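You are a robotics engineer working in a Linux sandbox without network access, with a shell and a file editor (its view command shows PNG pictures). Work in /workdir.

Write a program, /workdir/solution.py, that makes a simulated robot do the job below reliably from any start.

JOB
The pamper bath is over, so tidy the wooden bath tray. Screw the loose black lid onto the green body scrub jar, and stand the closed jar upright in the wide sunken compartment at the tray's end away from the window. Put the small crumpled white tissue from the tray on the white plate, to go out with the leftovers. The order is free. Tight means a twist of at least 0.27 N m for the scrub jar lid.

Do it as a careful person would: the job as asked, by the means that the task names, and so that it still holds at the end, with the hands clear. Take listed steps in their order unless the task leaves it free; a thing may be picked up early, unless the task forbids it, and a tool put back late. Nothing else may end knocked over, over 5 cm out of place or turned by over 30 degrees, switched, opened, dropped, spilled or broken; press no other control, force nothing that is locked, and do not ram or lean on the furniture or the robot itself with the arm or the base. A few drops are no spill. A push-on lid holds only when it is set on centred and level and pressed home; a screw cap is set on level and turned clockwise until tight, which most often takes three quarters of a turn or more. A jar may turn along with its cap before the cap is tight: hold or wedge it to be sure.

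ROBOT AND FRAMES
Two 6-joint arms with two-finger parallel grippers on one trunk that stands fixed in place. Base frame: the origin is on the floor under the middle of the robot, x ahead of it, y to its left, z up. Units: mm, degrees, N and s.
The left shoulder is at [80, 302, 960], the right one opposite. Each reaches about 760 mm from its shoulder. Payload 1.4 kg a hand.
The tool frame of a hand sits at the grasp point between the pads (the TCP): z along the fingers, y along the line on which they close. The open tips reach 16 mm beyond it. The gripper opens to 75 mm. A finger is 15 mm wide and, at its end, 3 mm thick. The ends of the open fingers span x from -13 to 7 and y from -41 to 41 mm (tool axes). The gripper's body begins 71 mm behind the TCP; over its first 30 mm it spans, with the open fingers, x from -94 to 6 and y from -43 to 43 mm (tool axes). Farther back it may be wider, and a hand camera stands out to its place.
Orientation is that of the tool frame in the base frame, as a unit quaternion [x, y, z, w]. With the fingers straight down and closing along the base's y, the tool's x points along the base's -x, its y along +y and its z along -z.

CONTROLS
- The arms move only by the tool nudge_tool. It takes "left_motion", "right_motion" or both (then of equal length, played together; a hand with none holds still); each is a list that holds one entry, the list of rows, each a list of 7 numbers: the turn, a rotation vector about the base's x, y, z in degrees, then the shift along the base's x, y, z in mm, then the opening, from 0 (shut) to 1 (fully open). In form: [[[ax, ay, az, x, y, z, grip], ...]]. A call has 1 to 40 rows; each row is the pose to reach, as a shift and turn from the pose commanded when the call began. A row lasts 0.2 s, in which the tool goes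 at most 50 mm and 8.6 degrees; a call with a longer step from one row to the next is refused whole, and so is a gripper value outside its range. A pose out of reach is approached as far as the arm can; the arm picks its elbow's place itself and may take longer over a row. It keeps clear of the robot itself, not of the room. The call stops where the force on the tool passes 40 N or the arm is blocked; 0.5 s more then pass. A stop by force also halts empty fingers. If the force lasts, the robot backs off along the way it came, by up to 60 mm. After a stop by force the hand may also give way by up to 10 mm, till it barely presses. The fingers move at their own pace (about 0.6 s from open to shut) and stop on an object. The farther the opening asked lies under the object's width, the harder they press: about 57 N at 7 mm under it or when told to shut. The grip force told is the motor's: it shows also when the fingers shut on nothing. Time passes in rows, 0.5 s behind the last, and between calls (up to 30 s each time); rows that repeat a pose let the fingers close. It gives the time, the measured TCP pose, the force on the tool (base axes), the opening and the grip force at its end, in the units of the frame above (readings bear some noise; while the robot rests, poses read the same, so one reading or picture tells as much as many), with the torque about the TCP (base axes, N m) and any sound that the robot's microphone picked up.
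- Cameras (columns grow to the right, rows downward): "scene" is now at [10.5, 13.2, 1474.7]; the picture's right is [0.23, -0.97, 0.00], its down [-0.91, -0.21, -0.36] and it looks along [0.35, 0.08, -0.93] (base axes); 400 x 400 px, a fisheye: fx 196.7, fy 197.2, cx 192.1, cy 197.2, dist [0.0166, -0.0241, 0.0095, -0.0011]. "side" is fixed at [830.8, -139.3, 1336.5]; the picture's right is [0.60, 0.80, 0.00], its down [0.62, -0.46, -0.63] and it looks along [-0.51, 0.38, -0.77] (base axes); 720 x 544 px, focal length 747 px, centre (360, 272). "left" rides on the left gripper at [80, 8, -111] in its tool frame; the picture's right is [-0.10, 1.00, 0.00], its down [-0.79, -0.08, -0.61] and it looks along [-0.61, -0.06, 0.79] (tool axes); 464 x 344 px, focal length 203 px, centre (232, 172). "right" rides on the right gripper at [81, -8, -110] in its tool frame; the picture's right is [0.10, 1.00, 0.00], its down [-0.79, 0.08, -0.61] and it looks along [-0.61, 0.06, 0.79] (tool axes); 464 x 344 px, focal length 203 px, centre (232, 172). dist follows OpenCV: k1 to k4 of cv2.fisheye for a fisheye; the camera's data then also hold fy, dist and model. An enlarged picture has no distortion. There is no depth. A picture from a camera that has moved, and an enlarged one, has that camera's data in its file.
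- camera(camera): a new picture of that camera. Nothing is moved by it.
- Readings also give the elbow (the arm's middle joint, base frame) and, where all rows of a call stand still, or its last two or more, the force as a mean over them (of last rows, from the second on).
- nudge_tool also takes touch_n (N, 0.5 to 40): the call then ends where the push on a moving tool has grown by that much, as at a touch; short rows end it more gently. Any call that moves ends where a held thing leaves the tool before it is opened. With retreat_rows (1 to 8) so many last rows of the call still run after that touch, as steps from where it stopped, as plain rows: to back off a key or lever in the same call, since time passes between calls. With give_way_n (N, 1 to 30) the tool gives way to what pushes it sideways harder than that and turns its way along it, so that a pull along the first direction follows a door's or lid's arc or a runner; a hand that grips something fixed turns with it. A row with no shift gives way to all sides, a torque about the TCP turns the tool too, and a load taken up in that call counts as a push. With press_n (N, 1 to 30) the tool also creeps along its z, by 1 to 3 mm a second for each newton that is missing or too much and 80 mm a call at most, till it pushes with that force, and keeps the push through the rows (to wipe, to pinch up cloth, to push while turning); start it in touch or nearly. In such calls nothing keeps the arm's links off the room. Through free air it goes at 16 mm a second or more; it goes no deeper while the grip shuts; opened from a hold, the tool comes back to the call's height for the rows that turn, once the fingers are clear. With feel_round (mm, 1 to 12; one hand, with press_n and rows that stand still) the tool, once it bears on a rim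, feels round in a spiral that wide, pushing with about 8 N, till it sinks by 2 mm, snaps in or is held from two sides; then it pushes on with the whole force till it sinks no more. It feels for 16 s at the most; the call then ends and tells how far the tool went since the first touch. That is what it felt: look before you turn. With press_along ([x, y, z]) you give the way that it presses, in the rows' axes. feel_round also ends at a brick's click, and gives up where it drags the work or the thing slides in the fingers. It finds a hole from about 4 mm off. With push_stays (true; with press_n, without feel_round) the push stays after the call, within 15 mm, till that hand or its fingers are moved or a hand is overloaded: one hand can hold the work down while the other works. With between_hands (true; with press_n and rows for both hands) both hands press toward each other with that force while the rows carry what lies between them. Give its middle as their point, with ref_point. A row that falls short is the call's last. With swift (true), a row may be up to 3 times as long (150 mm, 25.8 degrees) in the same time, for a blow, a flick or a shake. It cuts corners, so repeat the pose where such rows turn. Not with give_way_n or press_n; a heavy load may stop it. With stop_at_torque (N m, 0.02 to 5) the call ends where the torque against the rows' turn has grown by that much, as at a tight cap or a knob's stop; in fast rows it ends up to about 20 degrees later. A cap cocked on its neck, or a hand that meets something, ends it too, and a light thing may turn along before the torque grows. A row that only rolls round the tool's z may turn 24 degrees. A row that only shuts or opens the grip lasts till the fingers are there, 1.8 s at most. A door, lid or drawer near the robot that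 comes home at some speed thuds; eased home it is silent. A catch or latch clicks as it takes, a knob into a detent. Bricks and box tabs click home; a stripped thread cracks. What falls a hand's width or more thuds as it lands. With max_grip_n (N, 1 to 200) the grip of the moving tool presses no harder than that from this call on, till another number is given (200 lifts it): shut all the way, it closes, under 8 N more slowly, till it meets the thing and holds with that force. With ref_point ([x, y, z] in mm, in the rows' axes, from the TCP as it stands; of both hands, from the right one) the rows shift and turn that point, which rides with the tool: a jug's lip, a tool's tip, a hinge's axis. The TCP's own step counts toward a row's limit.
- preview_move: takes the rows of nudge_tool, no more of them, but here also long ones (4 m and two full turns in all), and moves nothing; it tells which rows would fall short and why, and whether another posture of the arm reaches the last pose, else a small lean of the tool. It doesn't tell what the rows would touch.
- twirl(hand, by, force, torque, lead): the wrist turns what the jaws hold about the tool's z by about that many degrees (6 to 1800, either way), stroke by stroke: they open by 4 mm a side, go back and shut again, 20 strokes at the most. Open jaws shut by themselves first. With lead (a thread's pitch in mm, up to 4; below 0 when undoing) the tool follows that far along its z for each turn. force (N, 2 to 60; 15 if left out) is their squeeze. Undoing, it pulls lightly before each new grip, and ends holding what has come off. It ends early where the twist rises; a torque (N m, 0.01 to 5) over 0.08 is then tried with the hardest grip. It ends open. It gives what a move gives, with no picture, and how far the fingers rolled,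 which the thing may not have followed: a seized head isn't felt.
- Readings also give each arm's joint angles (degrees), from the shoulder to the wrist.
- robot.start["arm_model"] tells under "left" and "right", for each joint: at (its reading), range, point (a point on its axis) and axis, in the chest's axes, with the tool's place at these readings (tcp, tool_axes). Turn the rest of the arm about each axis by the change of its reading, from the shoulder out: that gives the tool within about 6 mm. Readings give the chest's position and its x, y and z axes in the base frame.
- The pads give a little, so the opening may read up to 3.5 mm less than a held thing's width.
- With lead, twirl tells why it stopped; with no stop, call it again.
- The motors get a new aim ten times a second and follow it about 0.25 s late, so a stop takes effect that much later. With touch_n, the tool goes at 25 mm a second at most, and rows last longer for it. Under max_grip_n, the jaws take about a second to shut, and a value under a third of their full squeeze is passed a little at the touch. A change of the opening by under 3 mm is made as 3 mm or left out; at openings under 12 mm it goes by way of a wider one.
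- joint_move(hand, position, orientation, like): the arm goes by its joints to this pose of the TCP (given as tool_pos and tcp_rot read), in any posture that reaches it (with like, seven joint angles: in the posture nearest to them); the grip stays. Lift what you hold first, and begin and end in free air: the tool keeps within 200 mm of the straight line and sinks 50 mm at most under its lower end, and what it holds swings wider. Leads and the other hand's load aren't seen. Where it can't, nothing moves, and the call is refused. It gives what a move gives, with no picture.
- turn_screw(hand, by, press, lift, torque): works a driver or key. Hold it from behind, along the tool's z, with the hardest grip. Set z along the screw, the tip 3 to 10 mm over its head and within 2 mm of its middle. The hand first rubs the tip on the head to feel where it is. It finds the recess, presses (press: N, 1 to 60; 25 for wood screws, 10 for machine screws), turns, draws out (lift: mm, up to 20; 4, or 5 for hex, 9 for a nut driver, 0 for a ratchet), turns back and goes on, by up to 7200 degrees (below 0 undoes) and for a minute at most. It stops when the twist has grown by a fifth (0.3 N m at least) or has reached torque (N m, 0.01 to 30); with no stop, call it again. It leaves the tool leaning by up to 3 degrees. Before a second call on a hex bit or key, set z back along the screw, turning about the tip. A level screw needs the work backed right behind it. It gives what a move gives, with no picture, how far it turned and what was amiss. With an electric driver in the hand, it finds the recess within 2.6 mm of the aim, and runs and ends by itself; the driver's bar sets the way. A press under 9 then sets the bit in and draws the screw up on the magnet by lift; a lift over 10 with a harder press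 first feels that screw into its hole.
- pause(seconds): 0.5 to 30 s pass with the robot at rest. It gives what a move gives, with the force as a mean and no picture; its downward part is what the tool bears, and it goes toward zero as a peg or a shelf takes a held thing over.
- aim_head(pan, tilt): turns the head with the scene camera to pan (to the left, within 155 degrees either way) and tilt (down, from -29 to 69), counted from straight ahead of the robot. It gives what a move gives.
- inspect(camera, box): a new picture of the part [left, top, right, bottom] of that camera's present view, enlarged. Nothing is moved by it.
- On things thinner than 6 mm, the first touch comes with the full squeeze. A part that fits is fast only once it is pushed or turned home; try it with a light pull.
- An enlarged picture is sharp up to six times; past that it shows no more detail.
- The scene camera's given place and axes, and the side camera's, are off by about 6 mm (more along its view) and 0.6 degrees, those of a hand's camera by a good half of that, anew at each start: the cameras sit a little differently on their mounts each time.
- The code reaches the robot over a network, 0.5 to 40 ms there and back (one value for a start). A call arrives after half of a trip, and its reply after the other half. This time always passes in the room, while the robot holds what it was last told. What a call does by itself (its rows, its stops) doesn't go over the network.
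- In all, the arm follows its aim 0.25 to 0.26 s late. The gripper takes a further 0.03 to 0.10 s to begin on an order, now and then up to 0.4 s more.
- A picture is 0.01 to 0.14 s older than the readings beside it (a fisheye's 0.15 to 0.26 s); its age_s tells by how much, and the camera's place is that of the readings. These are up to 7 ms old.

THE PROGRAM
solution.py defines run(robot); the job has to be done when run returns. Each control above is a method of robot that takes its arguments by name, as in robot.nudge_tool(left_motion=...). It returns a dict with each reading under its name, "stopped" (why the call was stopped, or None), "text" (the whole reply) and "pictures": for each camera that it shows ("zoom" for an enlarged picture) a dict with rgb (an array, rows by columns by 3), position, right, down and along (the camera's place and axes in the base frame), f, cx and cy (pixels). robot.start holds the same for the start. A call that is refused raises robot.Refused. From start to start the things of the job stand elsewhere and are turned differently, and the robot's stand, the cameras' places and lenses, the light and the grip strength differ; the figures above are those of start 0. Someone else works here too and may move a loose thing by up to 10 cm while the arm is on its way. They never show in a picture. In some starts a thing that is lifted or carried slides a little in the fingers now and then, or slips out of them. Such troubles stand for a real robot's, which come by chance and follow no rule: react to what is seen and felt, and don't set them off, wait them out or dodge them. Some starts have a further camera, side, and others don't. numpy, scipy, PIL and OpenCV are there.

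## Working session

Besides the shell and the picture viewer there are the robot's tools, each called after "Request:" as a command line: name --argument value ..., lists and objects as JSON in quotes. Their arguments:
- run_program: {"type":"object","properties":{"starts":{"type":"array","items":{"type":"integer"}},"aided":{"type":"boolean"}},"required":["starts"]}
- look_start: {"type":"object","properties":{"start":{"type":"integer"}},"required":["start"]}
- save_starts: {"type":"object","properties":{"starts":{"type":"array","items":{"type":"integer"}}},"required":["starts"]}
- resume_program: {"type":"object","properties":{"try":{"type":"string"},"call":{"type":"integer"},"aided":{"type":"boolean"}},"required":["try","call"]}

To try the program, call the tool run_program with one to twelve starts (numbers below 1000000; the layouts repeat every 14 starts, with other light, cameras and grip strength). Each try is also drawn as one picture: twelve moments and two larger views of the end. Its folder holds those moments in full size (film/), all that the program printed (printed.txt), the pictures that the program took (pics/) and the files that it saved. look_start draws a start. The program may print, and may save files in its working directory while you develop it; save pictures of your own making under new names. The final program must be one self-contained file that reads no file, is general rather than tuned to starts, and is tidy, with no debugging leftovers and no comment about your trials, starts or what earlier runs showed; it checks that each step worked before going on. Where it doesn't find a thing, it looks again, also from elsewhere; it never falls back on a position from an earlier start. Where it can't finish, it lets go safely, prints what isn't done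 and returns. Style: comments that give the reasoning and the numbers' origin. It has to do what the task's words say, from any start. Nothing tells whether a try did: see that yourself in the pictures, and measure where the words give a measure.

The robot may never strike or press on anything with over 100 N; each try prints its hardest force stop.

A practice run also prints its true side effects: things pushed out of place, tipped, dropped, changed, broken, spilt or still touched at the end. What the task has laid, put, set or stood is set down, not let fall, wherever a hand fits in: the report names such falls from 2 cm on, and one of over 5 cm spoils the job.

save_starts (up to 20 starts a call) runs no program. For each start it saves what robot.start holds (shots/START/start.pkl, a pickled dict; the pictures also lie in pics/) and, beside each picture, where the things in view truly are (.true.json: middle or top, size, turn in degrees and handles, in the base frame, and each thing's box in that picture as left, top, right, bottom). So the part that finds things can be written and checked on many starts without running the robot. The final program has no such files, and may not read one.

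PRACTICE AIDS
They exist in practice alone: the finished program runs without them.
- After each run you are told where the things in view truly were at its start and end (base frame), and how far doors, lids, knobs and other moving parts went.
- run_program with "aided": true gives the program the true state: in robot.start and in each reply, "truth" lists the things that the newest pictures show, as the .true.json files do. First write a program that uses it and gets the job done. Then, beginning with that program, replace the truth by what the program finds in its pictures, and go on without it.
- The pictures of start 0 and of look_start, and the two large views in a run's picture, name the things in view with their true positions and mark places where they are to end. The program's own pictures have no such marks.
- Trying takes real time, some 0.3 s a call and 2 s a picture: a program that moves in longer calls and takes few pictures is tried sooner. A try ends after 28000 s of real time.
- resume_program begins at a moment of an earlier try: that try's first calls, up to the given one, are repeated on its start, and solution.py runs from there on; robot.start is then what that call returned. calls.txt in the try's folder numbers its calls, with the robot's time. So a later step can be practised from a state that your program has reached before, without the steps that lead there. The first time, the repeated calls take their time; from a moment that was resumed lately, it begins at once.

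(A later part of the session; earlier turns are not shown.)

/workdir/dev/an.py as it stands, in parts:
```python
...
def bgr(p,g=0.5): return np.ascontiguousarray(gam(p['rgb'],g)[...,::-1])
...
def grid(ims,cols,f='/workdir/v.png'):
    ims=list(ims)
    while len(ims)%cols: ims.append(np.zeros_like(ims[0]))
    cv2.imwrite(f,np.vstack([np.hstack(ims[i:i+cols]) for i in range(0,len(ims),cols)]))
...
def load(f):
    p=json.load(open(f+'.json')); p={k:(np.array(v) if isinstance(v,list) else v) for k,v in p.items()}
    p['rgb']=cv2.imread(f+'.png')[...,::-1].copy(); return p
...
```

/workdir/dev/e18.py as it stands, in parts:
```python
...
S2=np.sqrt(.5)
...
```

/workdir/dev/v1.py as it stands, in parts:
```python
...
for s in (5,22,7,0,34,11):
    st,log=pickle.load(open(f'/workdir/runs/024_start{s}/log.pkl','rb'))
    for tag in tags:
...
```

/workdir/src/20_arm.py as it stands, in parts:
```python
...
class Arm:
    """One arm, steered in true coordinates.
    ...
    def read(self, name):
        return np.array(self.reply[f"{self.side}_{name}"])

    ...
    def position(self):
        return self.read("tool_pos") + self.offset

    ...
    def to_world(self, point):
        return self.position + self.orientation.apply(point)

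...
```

View /workdir/v.png

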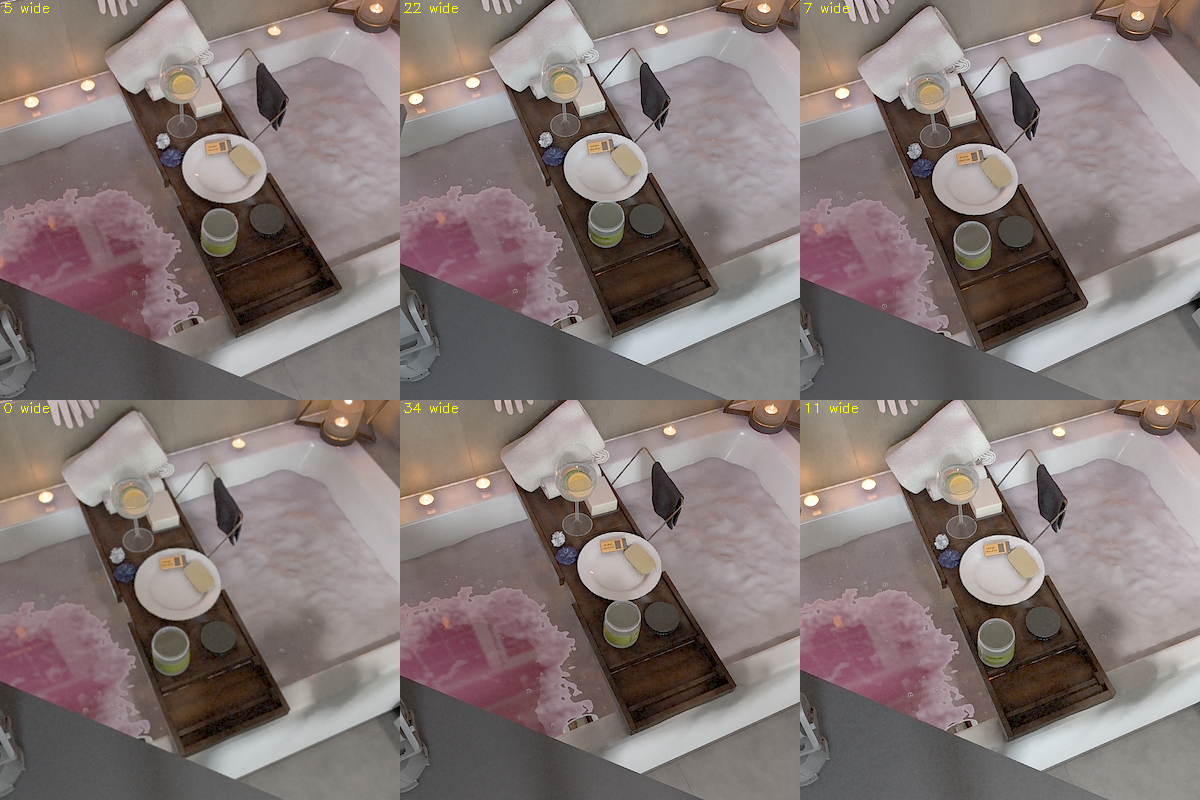

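```bash
cd /workdir && cat > dev/v2.py <<'E'
from an import *
import sys
s=int(sys.argv[1])
st,log=pickle.load(open(f'/workdir/runs/024_start{s}/log.pkl','rb'))
ims=[]
for tag in log:
    if tag=='wide': continue
    for i,p in enumerate(log[tag][1]):
        im=bgr(p); im=cv2.resize(im,(464,344)); cv2.putText(im,f'{s} {tag} {i}',(3,12),0,0.45,(0,255,255)); ims.append(im)
grid(ims,4)
print(st['truth'])
print(log['over'][1][0].keys(), {k:v for k,v in log['over'][1][0].items() if k!='rgb'})
E
cd dev && python3 v2.py 22
```

```text
[{'name': 'body scrub jar', 'centre': [456.0, 177.0, 629.0], 'size': [74.0, 72.0, 82.0], 'yaw': 50.0, 'tilt': 0, 'foot_top_z': [588.0, 670.0]}, {'name': "bath tray's end compartment", 'top': [403.0, 64.0, 570.0], 'size': [170.0, 72.0], 'yaw': -45.0}, {'name': 'crumpled tissue', 'centre': [629.0, 400.0, 604.0], 'size': [42.0, 30.0, 32.0], 'yaw': -15.0, 'tilt': 0, 'foot_top_z': [588.0, 620.0]}, {'name': 'snack plate', 'centre': [608.0, 238.0, 598.0], 'size': [194.0, 194.0, 21.0], 'yaw': -45.0, 'tilt': 0, 'foot_top_z': [588.0, 609.0]}, {'name': 'orange slice', 'centre': [687.0, 369.0, 733.0], 'size': [54.0, 54.0, 10.0], 'yaw': -52.0, 'tilt': 32, 'foot_top_z': [713.0, 754.0]}, {'name': 'scrub jar lid', 'centre': [516.0, 106.0, 595.0], 'size': [75.0, 75.0, 14.0], 'yaw': -45.0, 'tilt': 0, 'foot_top_z': [588.0, 602.0]}, {'name': 'crumpled wrapper', 'centre': [595.0, 363.0, 599.0], 'size': [58.0, 50.0, 22.0], 'yaw': -35.0, 'tilt': 0, 'foot_top_z': [588.0, 610.0]}, {'name': 'wine glass', 'centre': [697.0, 380.0, 697.0], 'size': [94.0, 92.0, 218.0], 'yaw': -45.0, 'tilt': 0, 'foot_top_z': [588.0, 806.0]}, {'name': 'lime slice', 'centre': [698.0, 381.0, 721.0], 'size': [64.0, 64.0, 10.0], 'yaw': -50.0, 'tilt': 55, 'foot_top_z': [688.0, 755.0]}, {'name': 'orange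 slice', 'centre': [708.0, 390.0, 722.0], 'size': [58.0, 58.0, 10.0], 'yaw': -44.0, 'tilt': 55, 'foot_top_z': [695.0, 749.0]}, {'name': 'chocolate bar', 'centre': [656.0, 270.0, 604.0], 'size': [62.0, 26.0, 11.0], 'yaw': -56.0, 'tilt': 31, 'foot_top_z': [593.0, 616.0]}, {'name': 'bath tray', 'centre': [625.0, 286.0, 580.0], 'size': [234.0, 804.0, 40.0], 'yaw': -45.0, 'tilt': 0, 'foot_top_z': [560.0, 600.0]}, {'name': 'cheese slice', 'centre': [642.0, 200.0, 606.0], 'size': [45.0, 84.0, 4.0], 'yaw': -33.0, 'tilt': 14, 'foot_top_z': [597.0, 616.0]}, {'name': 'cheese slice', 'centre': [640.0, 201.0, 602.0], 'size': [45.0, 84.0, 4.0], 'yaw': -38.0, 'tilt': 14, 'foot_top_z': [593.0, 610.0]}]
dict_keys(['position', 'right', 'down', 'along', 'f', 'cx', 'cy', 'age_s', 'rgb']) {'position': array([379.9, 171.1, 910.8]), 'right': array([0.58, 0.81, 0.  ]), 'down': array([ 0.64, -0.46,  0.61]), 'along': array([ 0.5 , -0.36, -0.79]), 'f': 203.2, 'cx': 232.0, 'cy': 172.0, 'age_s': 0.036}
```

View /workdir/v.png

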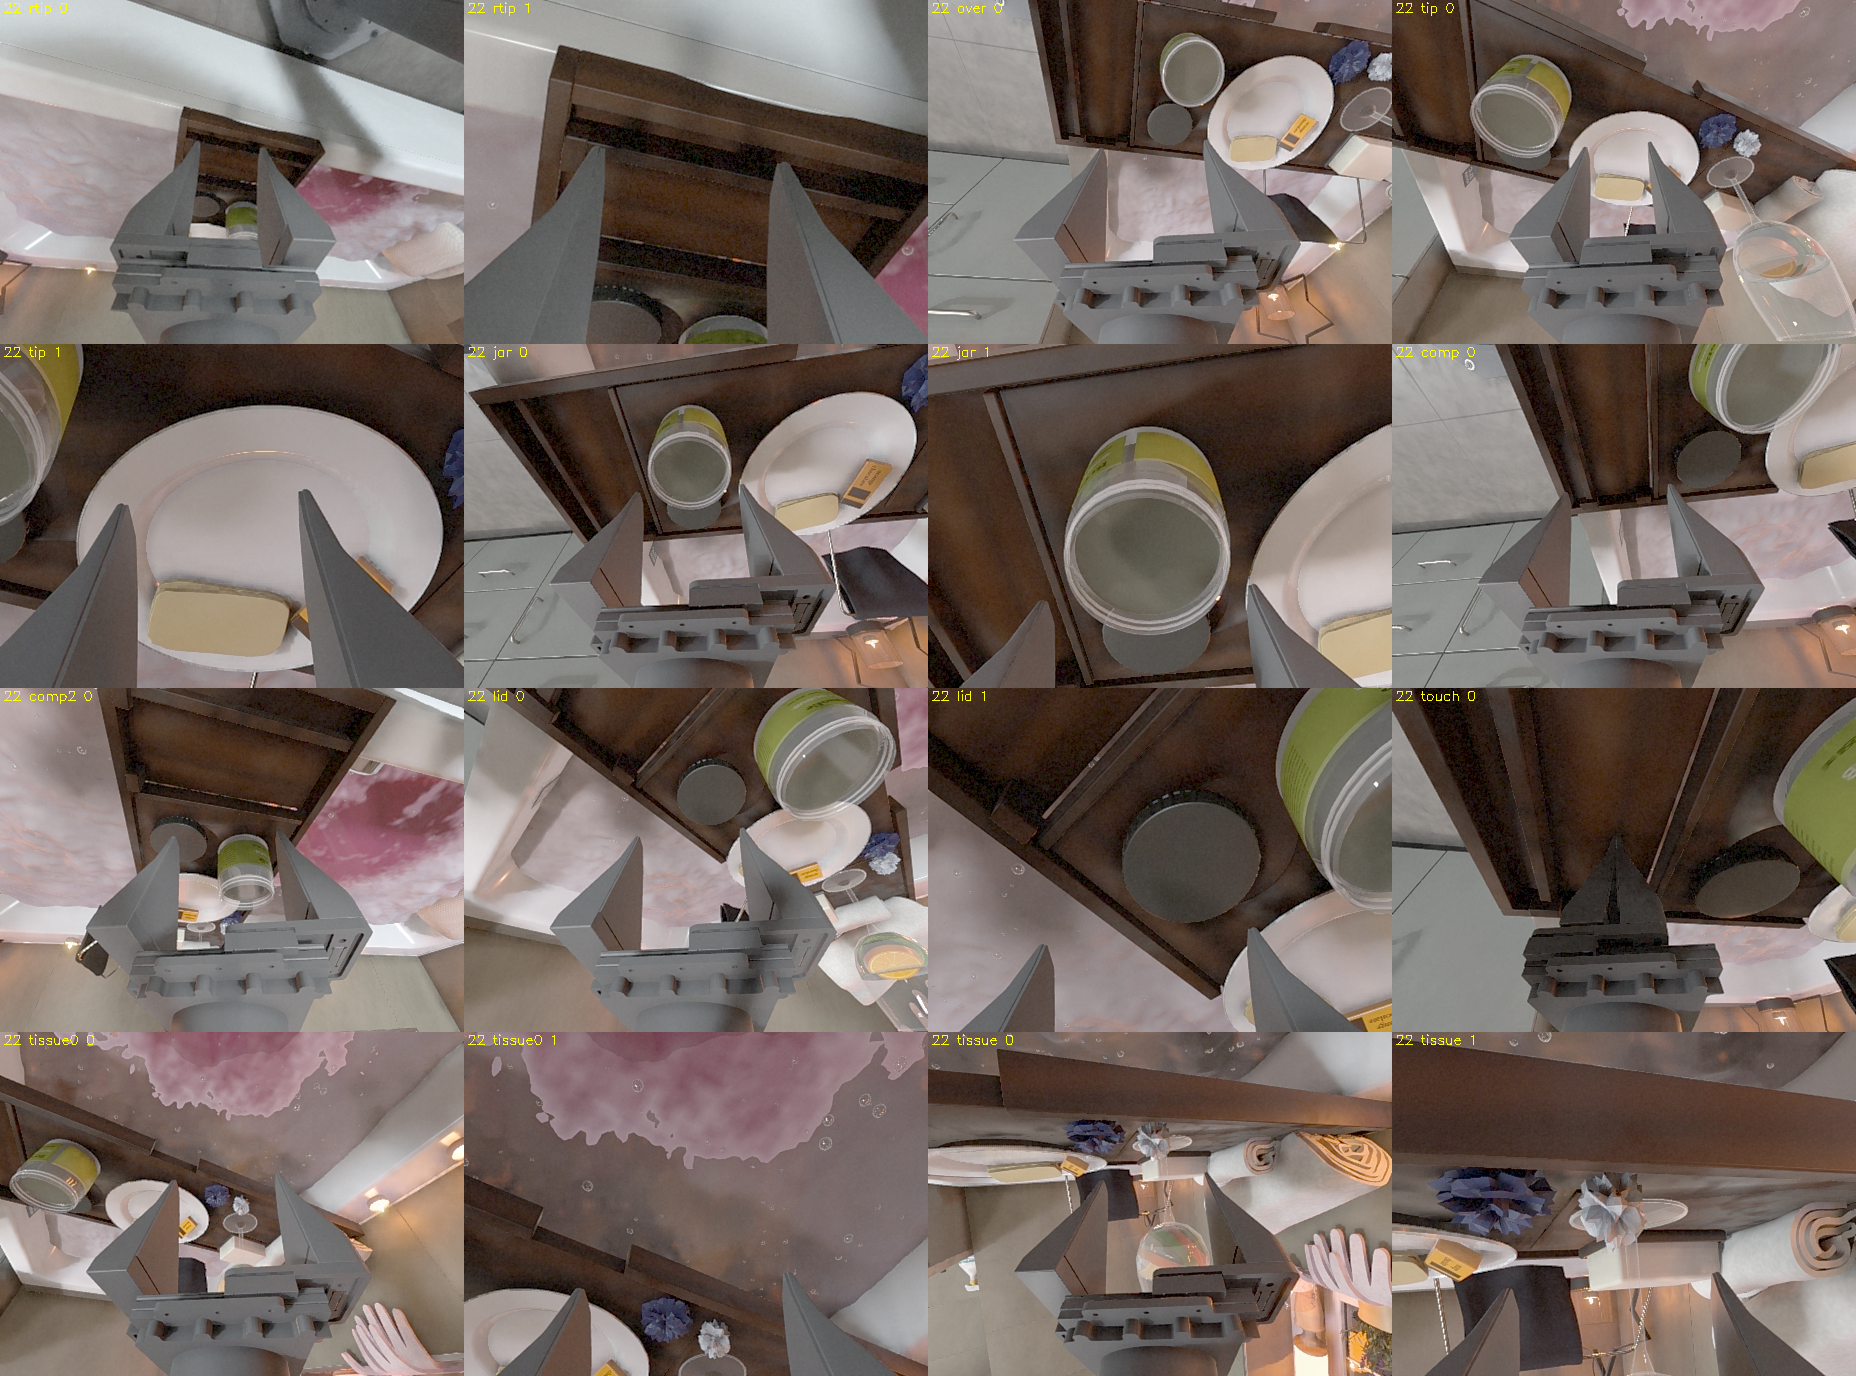

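```bash
cd /workdir/dev && python3 - <<'E'
from an import *
ims=[]
for s in (5,22,7,0,34,11):
    st,log=pickle.load(open(f'/workdir/runs/024_start{s}/log.pkl','rb'))
    p=log['jar'][1][1]; im=bgr(p,0.7)
    m=(p['rgb'][...,1].astype(int)-p['rgb'][...,2]>25)&(p['rgb'][...,1].astype(int)>p['rgb'][...,0]*0.9)
    x=int(np.median(np.nonzero(m)[1]))
    x=min(max(x,120),344)
    ims.append(cv2.resize(im[40:330,x-120:x+120],None,fx=2.2,fy=2.2,interpolation=cv2.INTER_CUBIC))
grid(ims,3)
E
```

```text
(no output)
```

View /workdir/v.png

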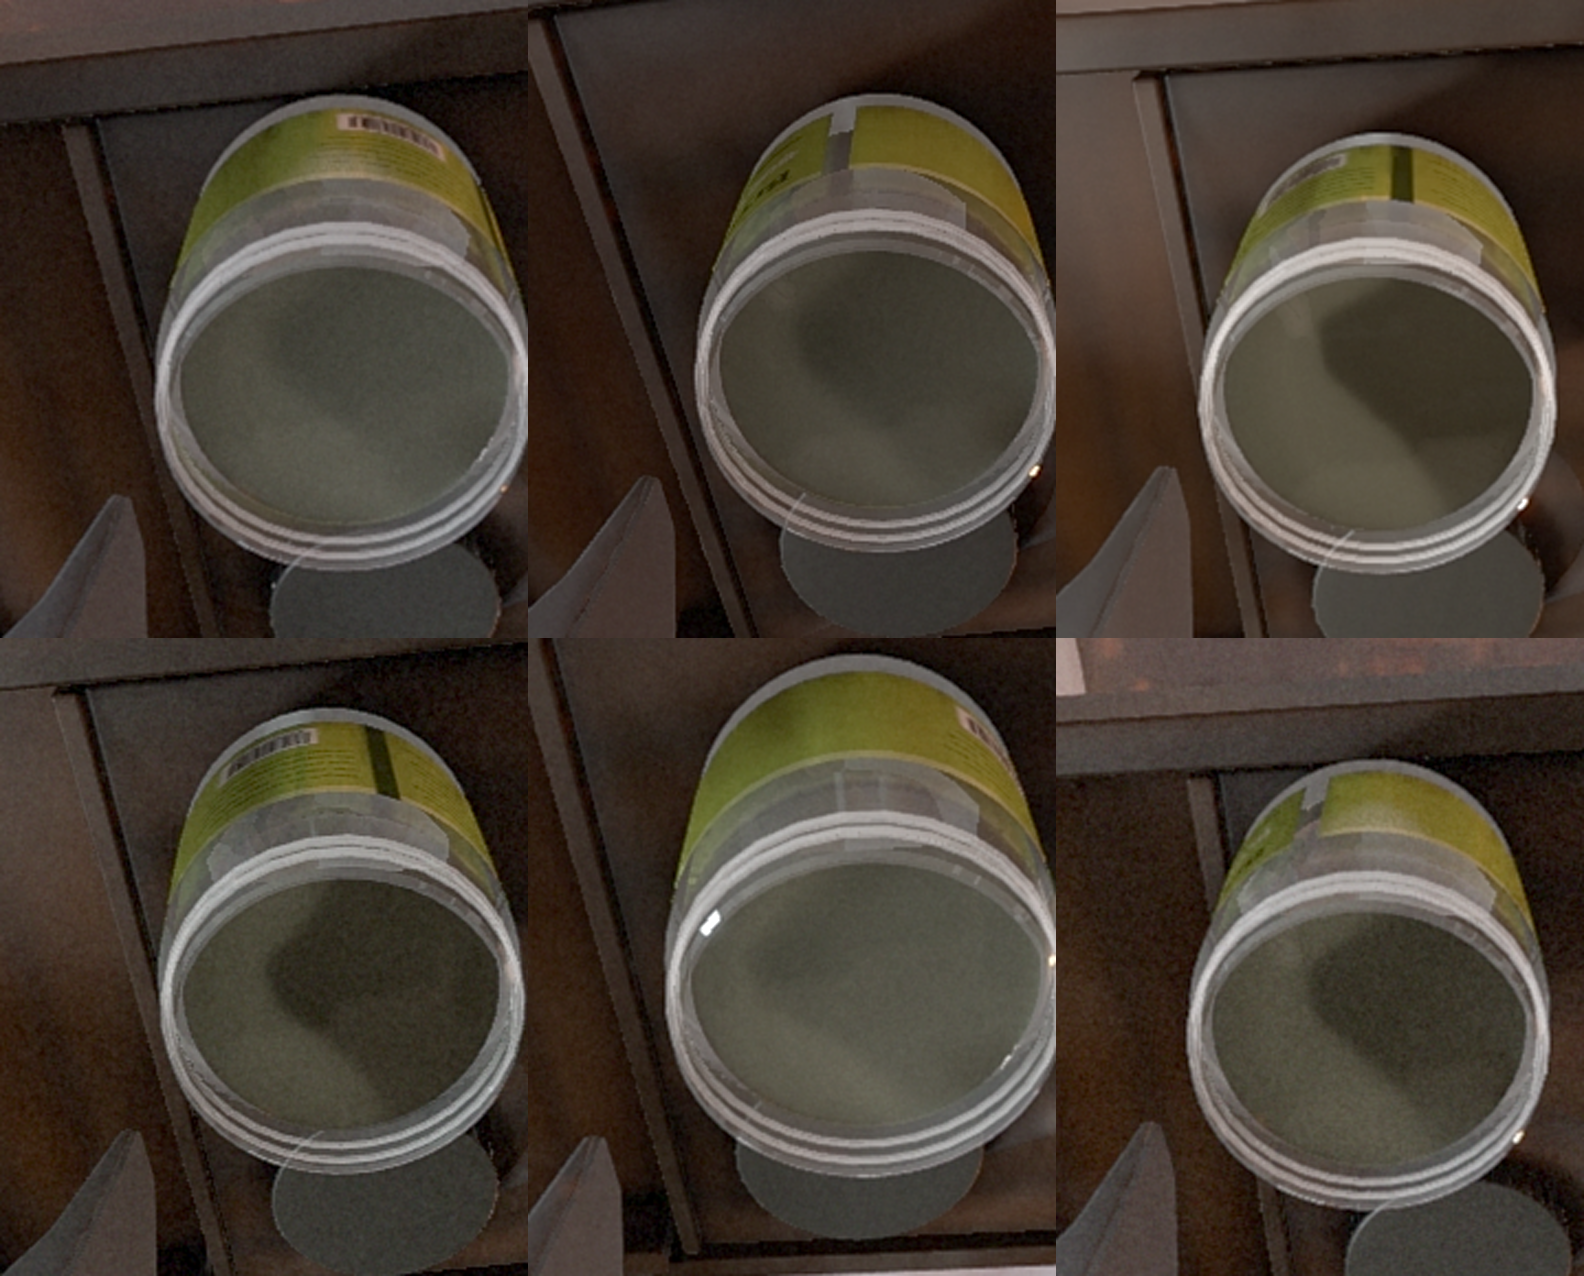

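```bash
cd /workdir/dev && ls ../shots | tr '\n' ' ' && python3 - <<'E'
from an import *
ims=[];b=[];c=[]
for s in (5,22,7,0,34,11):
    st,log=pickle.load(open(f'/workdir/runs/024_start{s}/log.pkl','rb'))
    p=log['lid'][1][1]; ims.append(bgr(p,0.5))
    r=cv2.GaussianBlur(p['rgb'].astype(np.float32),(0,0),1)
    ch=np.log((r[...,2]+4)/(r[...,0]+4)); c.append(cv2.cvtColor(np.clip(170+250*ch,0,255).astype(np.uint8),cv2.COLOR_GRAY2BGR))
np.set_printoptions(precision=6);print(p['right'],p['position'],p['f'],p['cx'],p['cy'])
grid(ims+c,3)
E
```

```text
0 1 10 11 12 13 14 15 16 17 18 19 2 3 4 5 6 7 8 9 [-0.0773  0.9969  0.0192] [395.   65.9 789.8] 406.4 232.0 304.0
```

View /workdir/v.png

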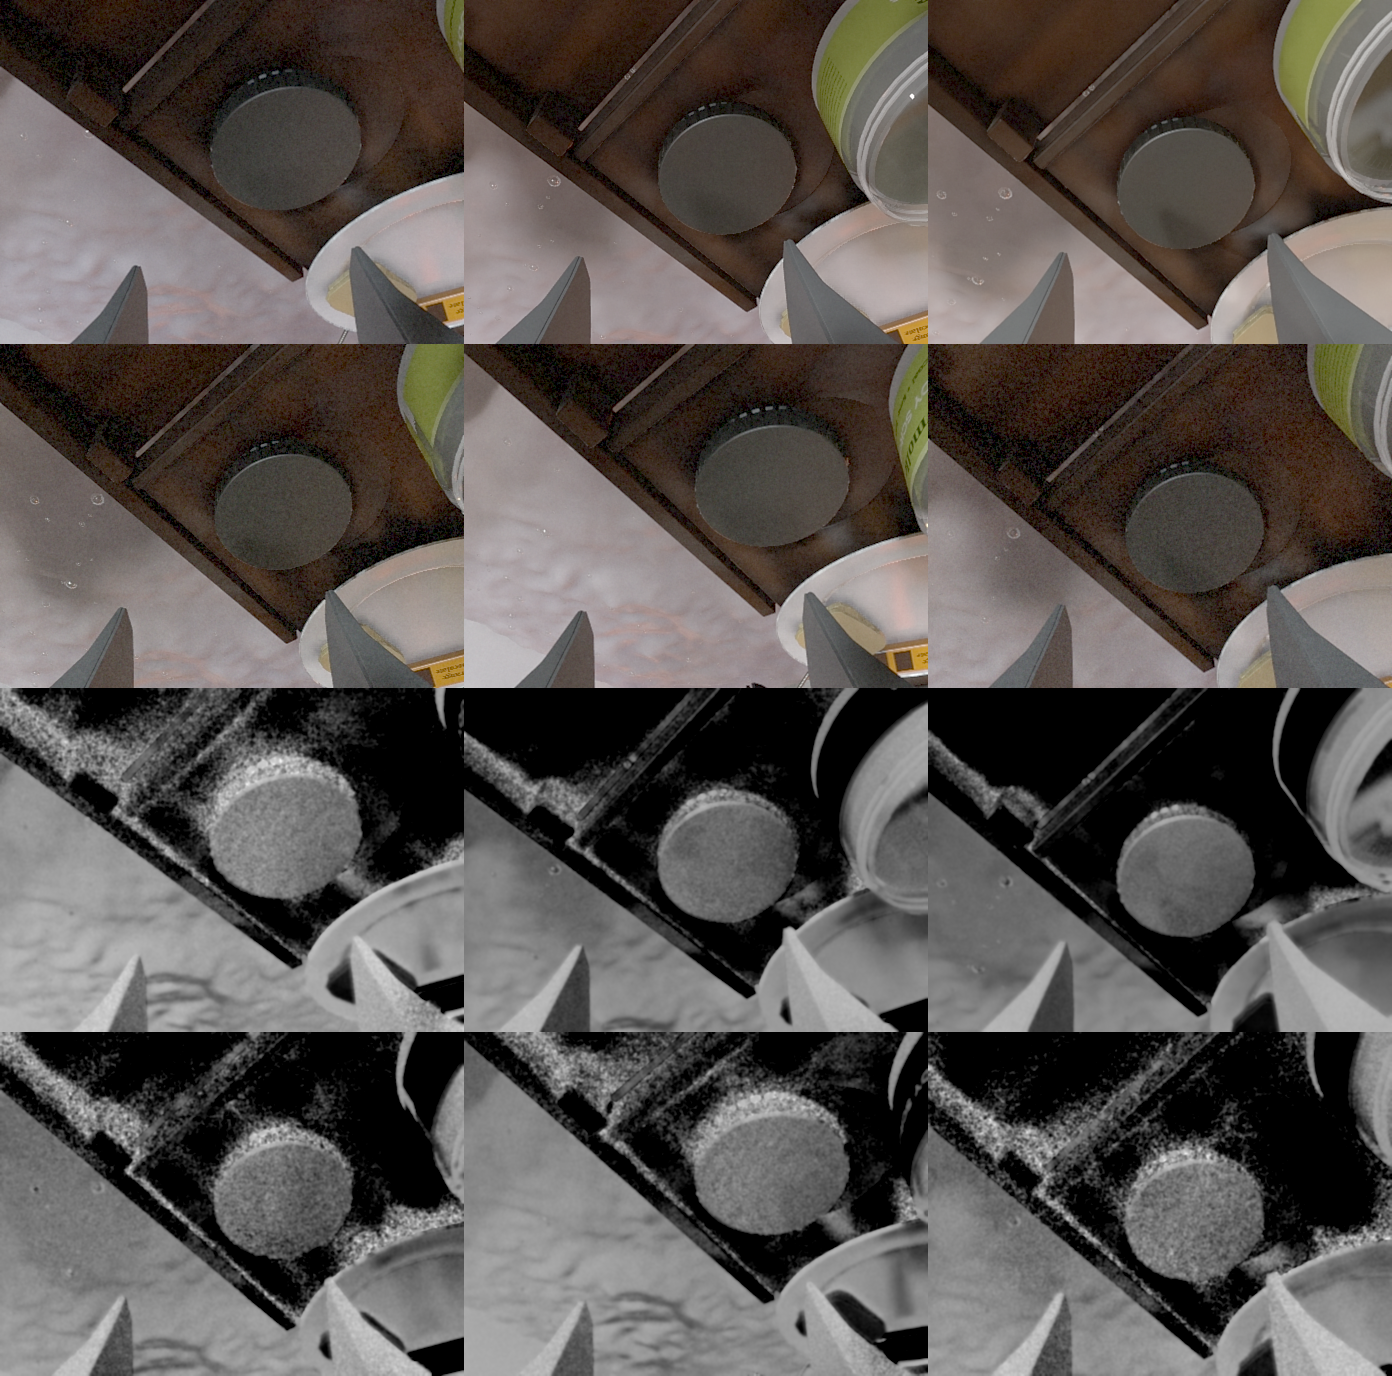

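```bash
cd /workdir
cat > src/30_view.py <<'E'


# ---------------------------------------------------------------- pictures

def ring(radius, z=0.0, count=48):
    """Points of a level circle round the origin, anticlockwise from above."""
    angles = np.linspace(0, 2 * np.pi, count, endpoint=False)
    return np.c_[radius * np.cos(angles), radius * np.sin(angles), np.full(count, z)]


def drum(radius, bottom, top):
    return np.vstack([ring(radius, bottom, 24), ring(radius, top, 24)])


def lattice(spans, step):
    """Offsets `step` apart that fill +-spans."""
    ticks = [np.arange(-(span // step), span // step + 1) * step for span in spans]
    return np.stack(np.meshgrid(*ticks), -1).reshape(-1, len(spans))


def hand_shape(width):
    """Corners of the gripper's convex parts in tool axes: the two fingers and the body."""
    finger = np.array([[8, 0, 17], [-14, 0, 17], [8, 5, 17], [8, 0, -70], [8, 30, -66], [-92, 0, -70], [-92, 30, -66]])
    fingers = [(finger + [0, width / 2, 0]) * [1, sign, 1] for sign in (-1, 1)]
    body = np.array([[x, y, z] for x in (-94, 12) for y in (-66, 66) for z in (-58, -105)])
    return fingers + [body]


class View:
    """A picture together with the true place of its camera."""

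    def __init__(self, picture, arm=None):
        self.rgb = picture["rgb"].astype(np.float32)
        self.f = picture["f"]
        self.middle = np.array([picture["cx"], picture["cy"]]) - 0.5   # the stated centre counts from the pixel's corner
        self.axes = np.array([picture[name] for name in ("right", "down", "along")], float)
        self.eye = np.array(picture["position"], float)
        # Wood has next to no blue in it, so everything else stands out best in that channel.
        self.blue = cv2.GaussianBlur(np.sqrt(self.rgb[..., 2] + 3), (0, 0), 0.8)
        self.clear = np.ones(self.blue.shape, np.float32)
        if arm:
            self.axes = arm.skew.apply(self.axes)
            self.eye = arm.to_world(arm.mount) + arm.skew.apply(self.eye - arm.read("tool_pos"))

    def project(self, points):
        local = (points - self.eye) @ self.axes.T
        return self.middle + self.f * local[..., :2] / np.maximum(local[..., 2:], 5.0)

    def hide(self, corners):
        """Ignore what lies behind this convex body."""
        hull = cv2.convexHull(np.clip(self.project(corners), -5000, 5000).astype(np.int32))
        cv2.fillConvexPoly(self.clear, hull, 0)
        cv2.polylines(self.clear, [hull], True, 0, 5)

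    def sample(self, image, pixels):
        """Image values at the pixels; nan where they are hidden or outside."""
        grid = pixels.reshape(-1, pixels.shape[-2], 2).astype(np.float32)
        values = cv2.remap(image, grid, None, cv2.INTER_LINEAR, borderMode=cv2.BORDER_REPLICATE)
        values[cv2.remap(self.clear, grid, None, cv2.INTER_NEAREST) == 0] = np.nan
        return values.reshape(pixels.shape[:-1] + image.shape[2:])

    def contrast(self, image, places, bright, dark, enough):
        """For each place, how well (-1 to 1) the `bright` points around it outshine their `dark` partners."""
        gain = self.sample(image, self.project(places[:, None] + bright))
        gain -= self.sample(image, self.project(places[:, None] + dark))
        seen = np.isfinite(gain).sum(1)
        return np.nansum(np.tanh(gain / enough), 1) / np.maximum(seen, 0.6 * len(bright))

    def seek(self, score, guess, spans, step, finest):
        """The place within +-spans of the guess that scores best, by ever finer grids, and its score."""
        free = np.array(spans) > 0
        while True:
            places = guess + lattice(spans, step)
            scores = score(places, step)
            guess = places[scores.argmax()]
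            if step <= finest:
                return guess, scores.max()
            spans, step = 1.5 * step * free, step / 2

    def edges(self, points, ahead, reach):
        """Look sideways from each point of an outline for the steepest rise to its left, as seen going `ahead`."""
        pixels = self.project(points)
        along = self.project(points + ahead) - pixels
        along /= np.linalg.norm(along, axis=1)[:, None] + 1e-9
        left = along[:, ::-1] * [1, -1]
        ticks = np.arange(-reach - 1.5, reach + 1.6, 0.5)
        across = pixels[:, None] + ticks[:, None] * left[:, None]
        profile = np.mean([self.sample(self.blue, across + k * along[:, None]) for k in (-1.5, 0, 1.5)], 0)
        rise = np.nan_to_num(profile[:, 4:] - profile[:, :-4])
        best = rise[:, 1:-1].argmax(1) + 1
        before, peak, after = (rise[np.arange(len(best)), best + k] for k in (-1, 0, 1))
        nudge = np.clip(0.5 * (after - before) / (2 * peak - before - after + 1e-6), -1, 1)
        found = pixels + (ticks[best + 2] + 0.5 * nudge)[:, None] * left
        return found, left, np.where(np.isfinite(profile[:, len(ticks) // 2]), peak, np.nan)

    def fit(self, outline, guess, spread, reach, faint=0.5):
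        """Parameters that lay `outline(parameters)` on the picture's edges, and the share of it that then matches.

        The parameters are expected within `spread` of zero.
        """
        while True:
            found, left, strength = self.edges(*outline(guess), reach)
            used, blur = strength > faint, max(reach / 5, 0.5)

            def misses(parameters):
                return ((self.project(outline(parameters)[0]) - found) * left).sum(1)[used]

            def costs(parameters):
                # Wrong edges weigh little; neighbouring points err together, so each counts for a fraction.
                miss = misses(parameters) / blur
                return np.r_[0.6 * np.sign(miss) * np.sqrt(np.log1p(miss ** 2)), parameters / spread]

            guess = least_squares(costs, guess, x_scale=spread, method="lm", max_nfev=25 * len(guess)).x
            if reach <= 2:
                return guess, (np.abs(misses(guess)) < 1).sum() / max(np.isfinite(strength).sum(), 20)
            reach = max(reach / 2, 2)
E
cat > dev/tl.py <<'E'
# offline harness: loads src into one namespace
import glob,pickle,time,sys
for f in sorted(glob.glob('/workdir/src/*.py')): exec(compile(open(f).read(),f,'exec'))
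np.set_printoptions(precision=1,suppress=True,linewidth=170)
STARTS=(5,22,7,0,34,11); S2=np.sqrt(.5)
class FakeRobot:
    def __init__(s,st): s.start=st
def loadlog(s,run='024'):
    st,log=pickle.load(open(f'/workdir/runs/{run}_start{s}/log.pkl','rb'))
    T={t['name']:t for t in st['truth']}
    k=round((T["bath tray's end compartment"]['top'][0]-368)/35.36)
    c=np.array([589.8+35.36*k,320.8-35.36*k,0])
    return st,log,T,c
def show(view,g=0.5): return np.ascontiguousarray((255*(view.rgb/255)**g).astype(np.uint8)[...,::-1])
def dots(im,view,P,col=(0,255,0),sc=1):
    for u,v in view.project(np.asarray(P,float).reshape(-1,3)):
        u=(u+.5)*sc-.5; v=(v+.5)*sc-.5
        if 0<=u<im.shape[1]-1 and 0<=v<im.shape[0]-1:
            if sc>1: cv2.circle(im,(int(round(u)),int(round(v))),1,col,-1)
            else: im[int(round(v)),int(round(u))]=col
def big(view,sc=2,g=0.5): return cv2.resize(show(view,g),None,fx=sc,fy=sc,interpolation=cv2.INTER_CUBIC)
def grid(ims,cols,f='/workdir/v.png'):
    ims=list(ims)
    while len(ims)%cols: ims.append(np.zeros_like(ims[0]))
    cv2.imwrite(f,np.vstack([np.hstack(ims[i:i+cols]) for i in range(0,len(ims),cols)]))
E
cat > dev/t1.py <<'E'
from tl import *
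# finger silhouettes: crop round the nominal tips, full opening
ims=[]
for s in STARTS[:3]:
    st,log,T,c=loadlog(s); A=Arm(FakeRobot(st),'left'); A.reply=log['lid'][0]
    v=View(log['lid'][1][1],A); im=big(v,4)
    for sg in (-1,1):
        dots(im,v,A.to_world(np.array([[5,sg*37.5,16],[5,sg*40.5,16],[7,sg*37.5,0],[-13,sg*37.5,0]])),sc=4)
    ims.append(im[880:,300:1700])
grid(ims,1)
E
cd dev && python3 t1.py
```

```text
(no output)
```

View /workdir/v.png

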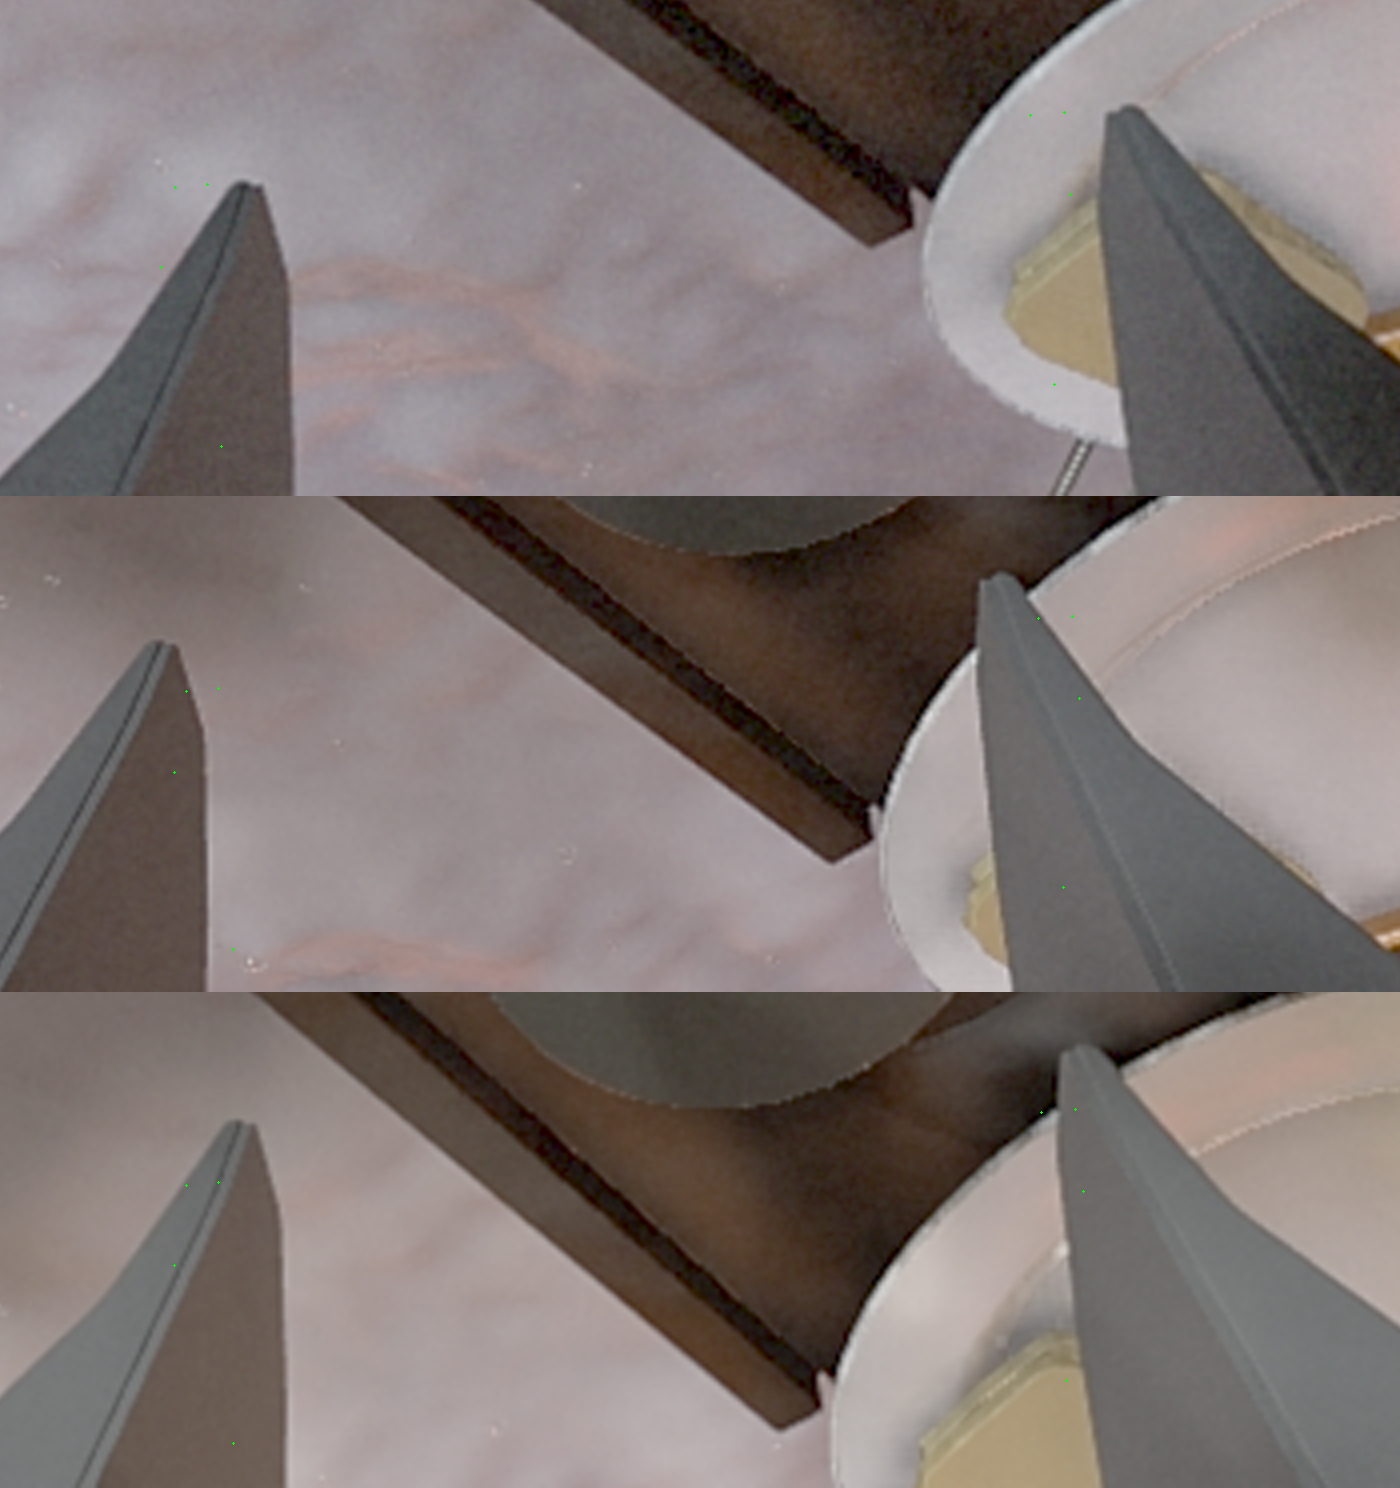

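```bash
cd /workdir/dev && ls ../shots/3 ../shots/3/pics; cat > t2.py <<'E'
from tl import *
from scipy.optimize import minimize
def outline(g,width):
    poly=np.array([[g[0],0,-14],[g[1],0,g[2]],[g[3],0,16],[g[7],3,16],[7,g[4],g[5]],[7,g[6],-30]],float)
    P=[];T=[]
    for a,b,n in zip(poly,poly[1:],(8,4,4,10,4)):
        t=(np.arange(n)[:,None]+.5)/n; P.append(a+(b-a)*t); T.append(np.tile((b-a)/np.linalg.norm(b-a),(n,1)))
    P=np.vstack(P)+[0,width/2,0]; T=np.vstack(T)
    return np.vstack([P,P*[1,-1,1]]),np.vstack([T,T*[1,-1,1]])
def score(v,A,g,shifts,gap):
    P,T=outline(g,float(A.read('grip_width'))); R=A.orientation
    W=A.to_world(P); N=np.cross(R.apply(T),W-v.eye); N/=np.linalg.norm(N,axis=1)[:,None]
    pl=-R.apply(shifts)[:,None]
    d=v.sample(v.sq,v.project(pl+W+gap*N))-v.sample(v.sq,v.project(pl+W-gap*N))
    return np.nanmean(np.tanh(np.linalg.norm(d,axis=-1)/1.5),1)
D=[]
for s in STARTS:
    st,log,T,c=loadlog(s)
    for side,tags in(('left',('lid','jar','tip','tissue0')),('right',('rtip',))):
        L=[]
        for tag in tags:
            A=Arm(FakeRobot(st),side); A.reply=log[tag][0]; v=View(log[tag][1][1],A); v.sq=cv2.GaussianBlur(np.sqrt(v.rgb+3),(0,0),0.8); L.append((v,A))
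        D.append((s,side,L))
g=np.array([-29,-4,8,4,8,-12,17,6.])
for it in range(3):
    M=[]
    for s,side,L in D:
        ms=[v.seek(lambda pl,st:score(v,A,g,pl,max(st*.7,.5)),np.zeros(3),(10,10,10),2,.125) for v,A in L]
        M.append(np.median([m[0] for m in ms],0))
        if it==2: print(s,side,*[f'{m[0]} {m[1]:.2f}' for m in ms])
    gap=(1,.6,.4)[it]
    f=lambda g:-np.mean([score(v,A,g,m[None],gap)[0] for (s,side,L),m in zip(D,M) for v,A in L])
    r=minimize(f,g,method='Powell',options=dict(xtol=.05,ftol=1e-4,direc=np.eye(8)*.5)); g=r.x; print(g,r.fun,np.mean(M,0))
ims=[]
for (s,side,L),m in list(zip(D,M))[:3:2]:
    v,A=L[0]; im=big(v,4); dots(im,v,A.to_world(outline(g,75)[0]-m),sc=4); ims.append(im[880:,300:1700])
grid(ims,1)
MM={'left':[],'right':[]}
for s in range(20):
    st=pickle.load(open(f'../shots/{s}/start.pkl','rb'))
    for side in MM:
        A=Arm(FakeRobot(st),side); v=View(st['pictures'][side],A); v.sq=cv2.GaussianBlur(np.sqrt(v.rgb+3),(0,0),0.6)
        m=v.seek(lambda pl,st:score(v,A,g,pl,max(st*.7,.8)),np.zeros(3),(10,10,10),2,.125); MM[side].append(np.r_[m[0],m[1]*10])
for k in MM: print(k,np.median(MM[k],0),np.std(MM[k],0)); print(np.array(MM[k]).T)
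E
time python3 t2.py
```

```text
../shots/3:
pics
start.pkl

../shots/3/pics:
000_left.json
000_left.png
000_left.true.json
000_right.json
000_right.png
000_right.true.json
000_scene.json
000_scene.png
000_scene.true.json
000_side.json
000_side.png
000_side.true.json
[-28.8  -6.7   9.1   3.9   8.3 -12.4  14.5   6.7] -0.9319185 [ 2.4  0.4 -5.3]
[-25.2  -7.8   9.8   5.1   7.8 -12.7  15.4   6.6] -0.8911012 [ 2.3  0.4 -4.5]
5 left [ 0.9 -6.   0.5] 0.99 [ 0.2 -4.6  0. ] 0.96 [ 1.  -5.5  0.2] 0.99 [ 0.8 -5.2 -0.4] 0.93
5 right [ 2.5  0.4 -3.4] 0.93
22 left [ 0.   4.6 -6.9] 0.98 [ 0.4  6.2 -7.5] 0.93 [ 0.2  5.1 -7.6] 0.99 [ 0.   5.1 -7.2] 0.84
22 right [ 2.4  1.5 -4.6] 0.96
7 left [-0.5 -2.9 -7.9] 0.98 [-0.1 -1.8 -8.8] 0.96 [-0.6 -2.2 -7.5] 1.00 [-0.6 -2.4 -8. ] 0.84
7 right [ 3.4 -1.5 -6.4] 0.93
0 left [ 5.9  2.9 -6.5] 0.99 [ 5.8  1.9 -7.1] 0.95 [ 6.   2.5 -6.6] 1.00 [ 6.2  2.4 -7.2] 0.86
0 right [-4.4  0.8 -2.1] 0.98
34 left [-0.5  2.5  4.2] 0.99 [1.  1.2 3.5] 0.98 [0.  2.1 4.6] 0.99 [0.4 2.  4.1] 0.89
34 right [ 2.5 -0.1 -0.2] 0.94
11 left [ 4.8 -0.2 -6.5] 0.96 [ 5.1 -2.6 -6.6] 0.96 [ 4.8 -1.  -6.6] 1.00 [ 5.  -0.9 -6.6] 0.81
11 right [ 7.   2.1 -7.9] 0.96
[-25.1  -7.9  10.    5.3   7.9 -13.   15.    6.5] -0.8388358 [ 2.1  0.3 -4.1]
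left [-0.1  0.1 -0.9  8.5] [2.6 2.9 3.9 0.6]
[[ 6.  -0.1 -3.4  1.   1.1  0.8 -0.1 -1.1 -3.1 -2.5  2.1  4.8 -1.9 -1.9 -0.5 -1.6  0.6  5.  -2.8  1.5]
 [ 2.8  2.9  1.4 -3.4 -0.5 -5.6  7.2 -1.9 -0.5 -3.6 -0.1 -0.6  1.2  1.   1.   0.2  3.9  1.5 -3.6 -0.9]
 [-5.  -1.5 -0.6 -6.2 -0.8 -0.9 -3.5 -6.8  1.8  7.4  4.1 -7.2  1.4 -3.  -1.   3.6 -5.8 -5.2  2.1 -0.4]
 [ 8.2  9.4  9.2  9.1  8.3  7.9  8.8  7.8  8.5  8.9  7.2  7.9  8.4  9.2  8.8  9.1  9.4  7.7  7.7  7.9]]
right [ 2.   1.6 -2.6  9.9] [3.1 1.7 3.9 0.2]
[[-4.2  0.5 -1.8  2.6  1.9  1.8  0.   2.5  3.5 -3.2  6.5  6.4  2.1  4.1  3.  -1.9  3.1 -3.9  0.5  5.4]
 [ 0.5  3.   1.6  4.9  2.8  0.6  3.  -1.4  0.4  1.5 -1.1  2.5  3.6  2.1 -0.2  1.5 -0.5  2.  -0.8  2.6]
 [-1.9 -2.9  7.2 -2.9 -4.  -2.9 -0.8 -6.4  0.9  6.4 -3.9 -5.4  2.9  1.9 -2.4 -2.8 -0.9  5.9 -4.8 -4.8]
 [10.  10.  10.   9.4  9.9  9.9  9.6  9.9  9.3  9.6  9.2  9.7  9.9  9.9  9.9  9.7  9.9  9.9  9.5  9.9]]
real	0m17.566s
user	0m16.556s
sys	0m0.847s
```

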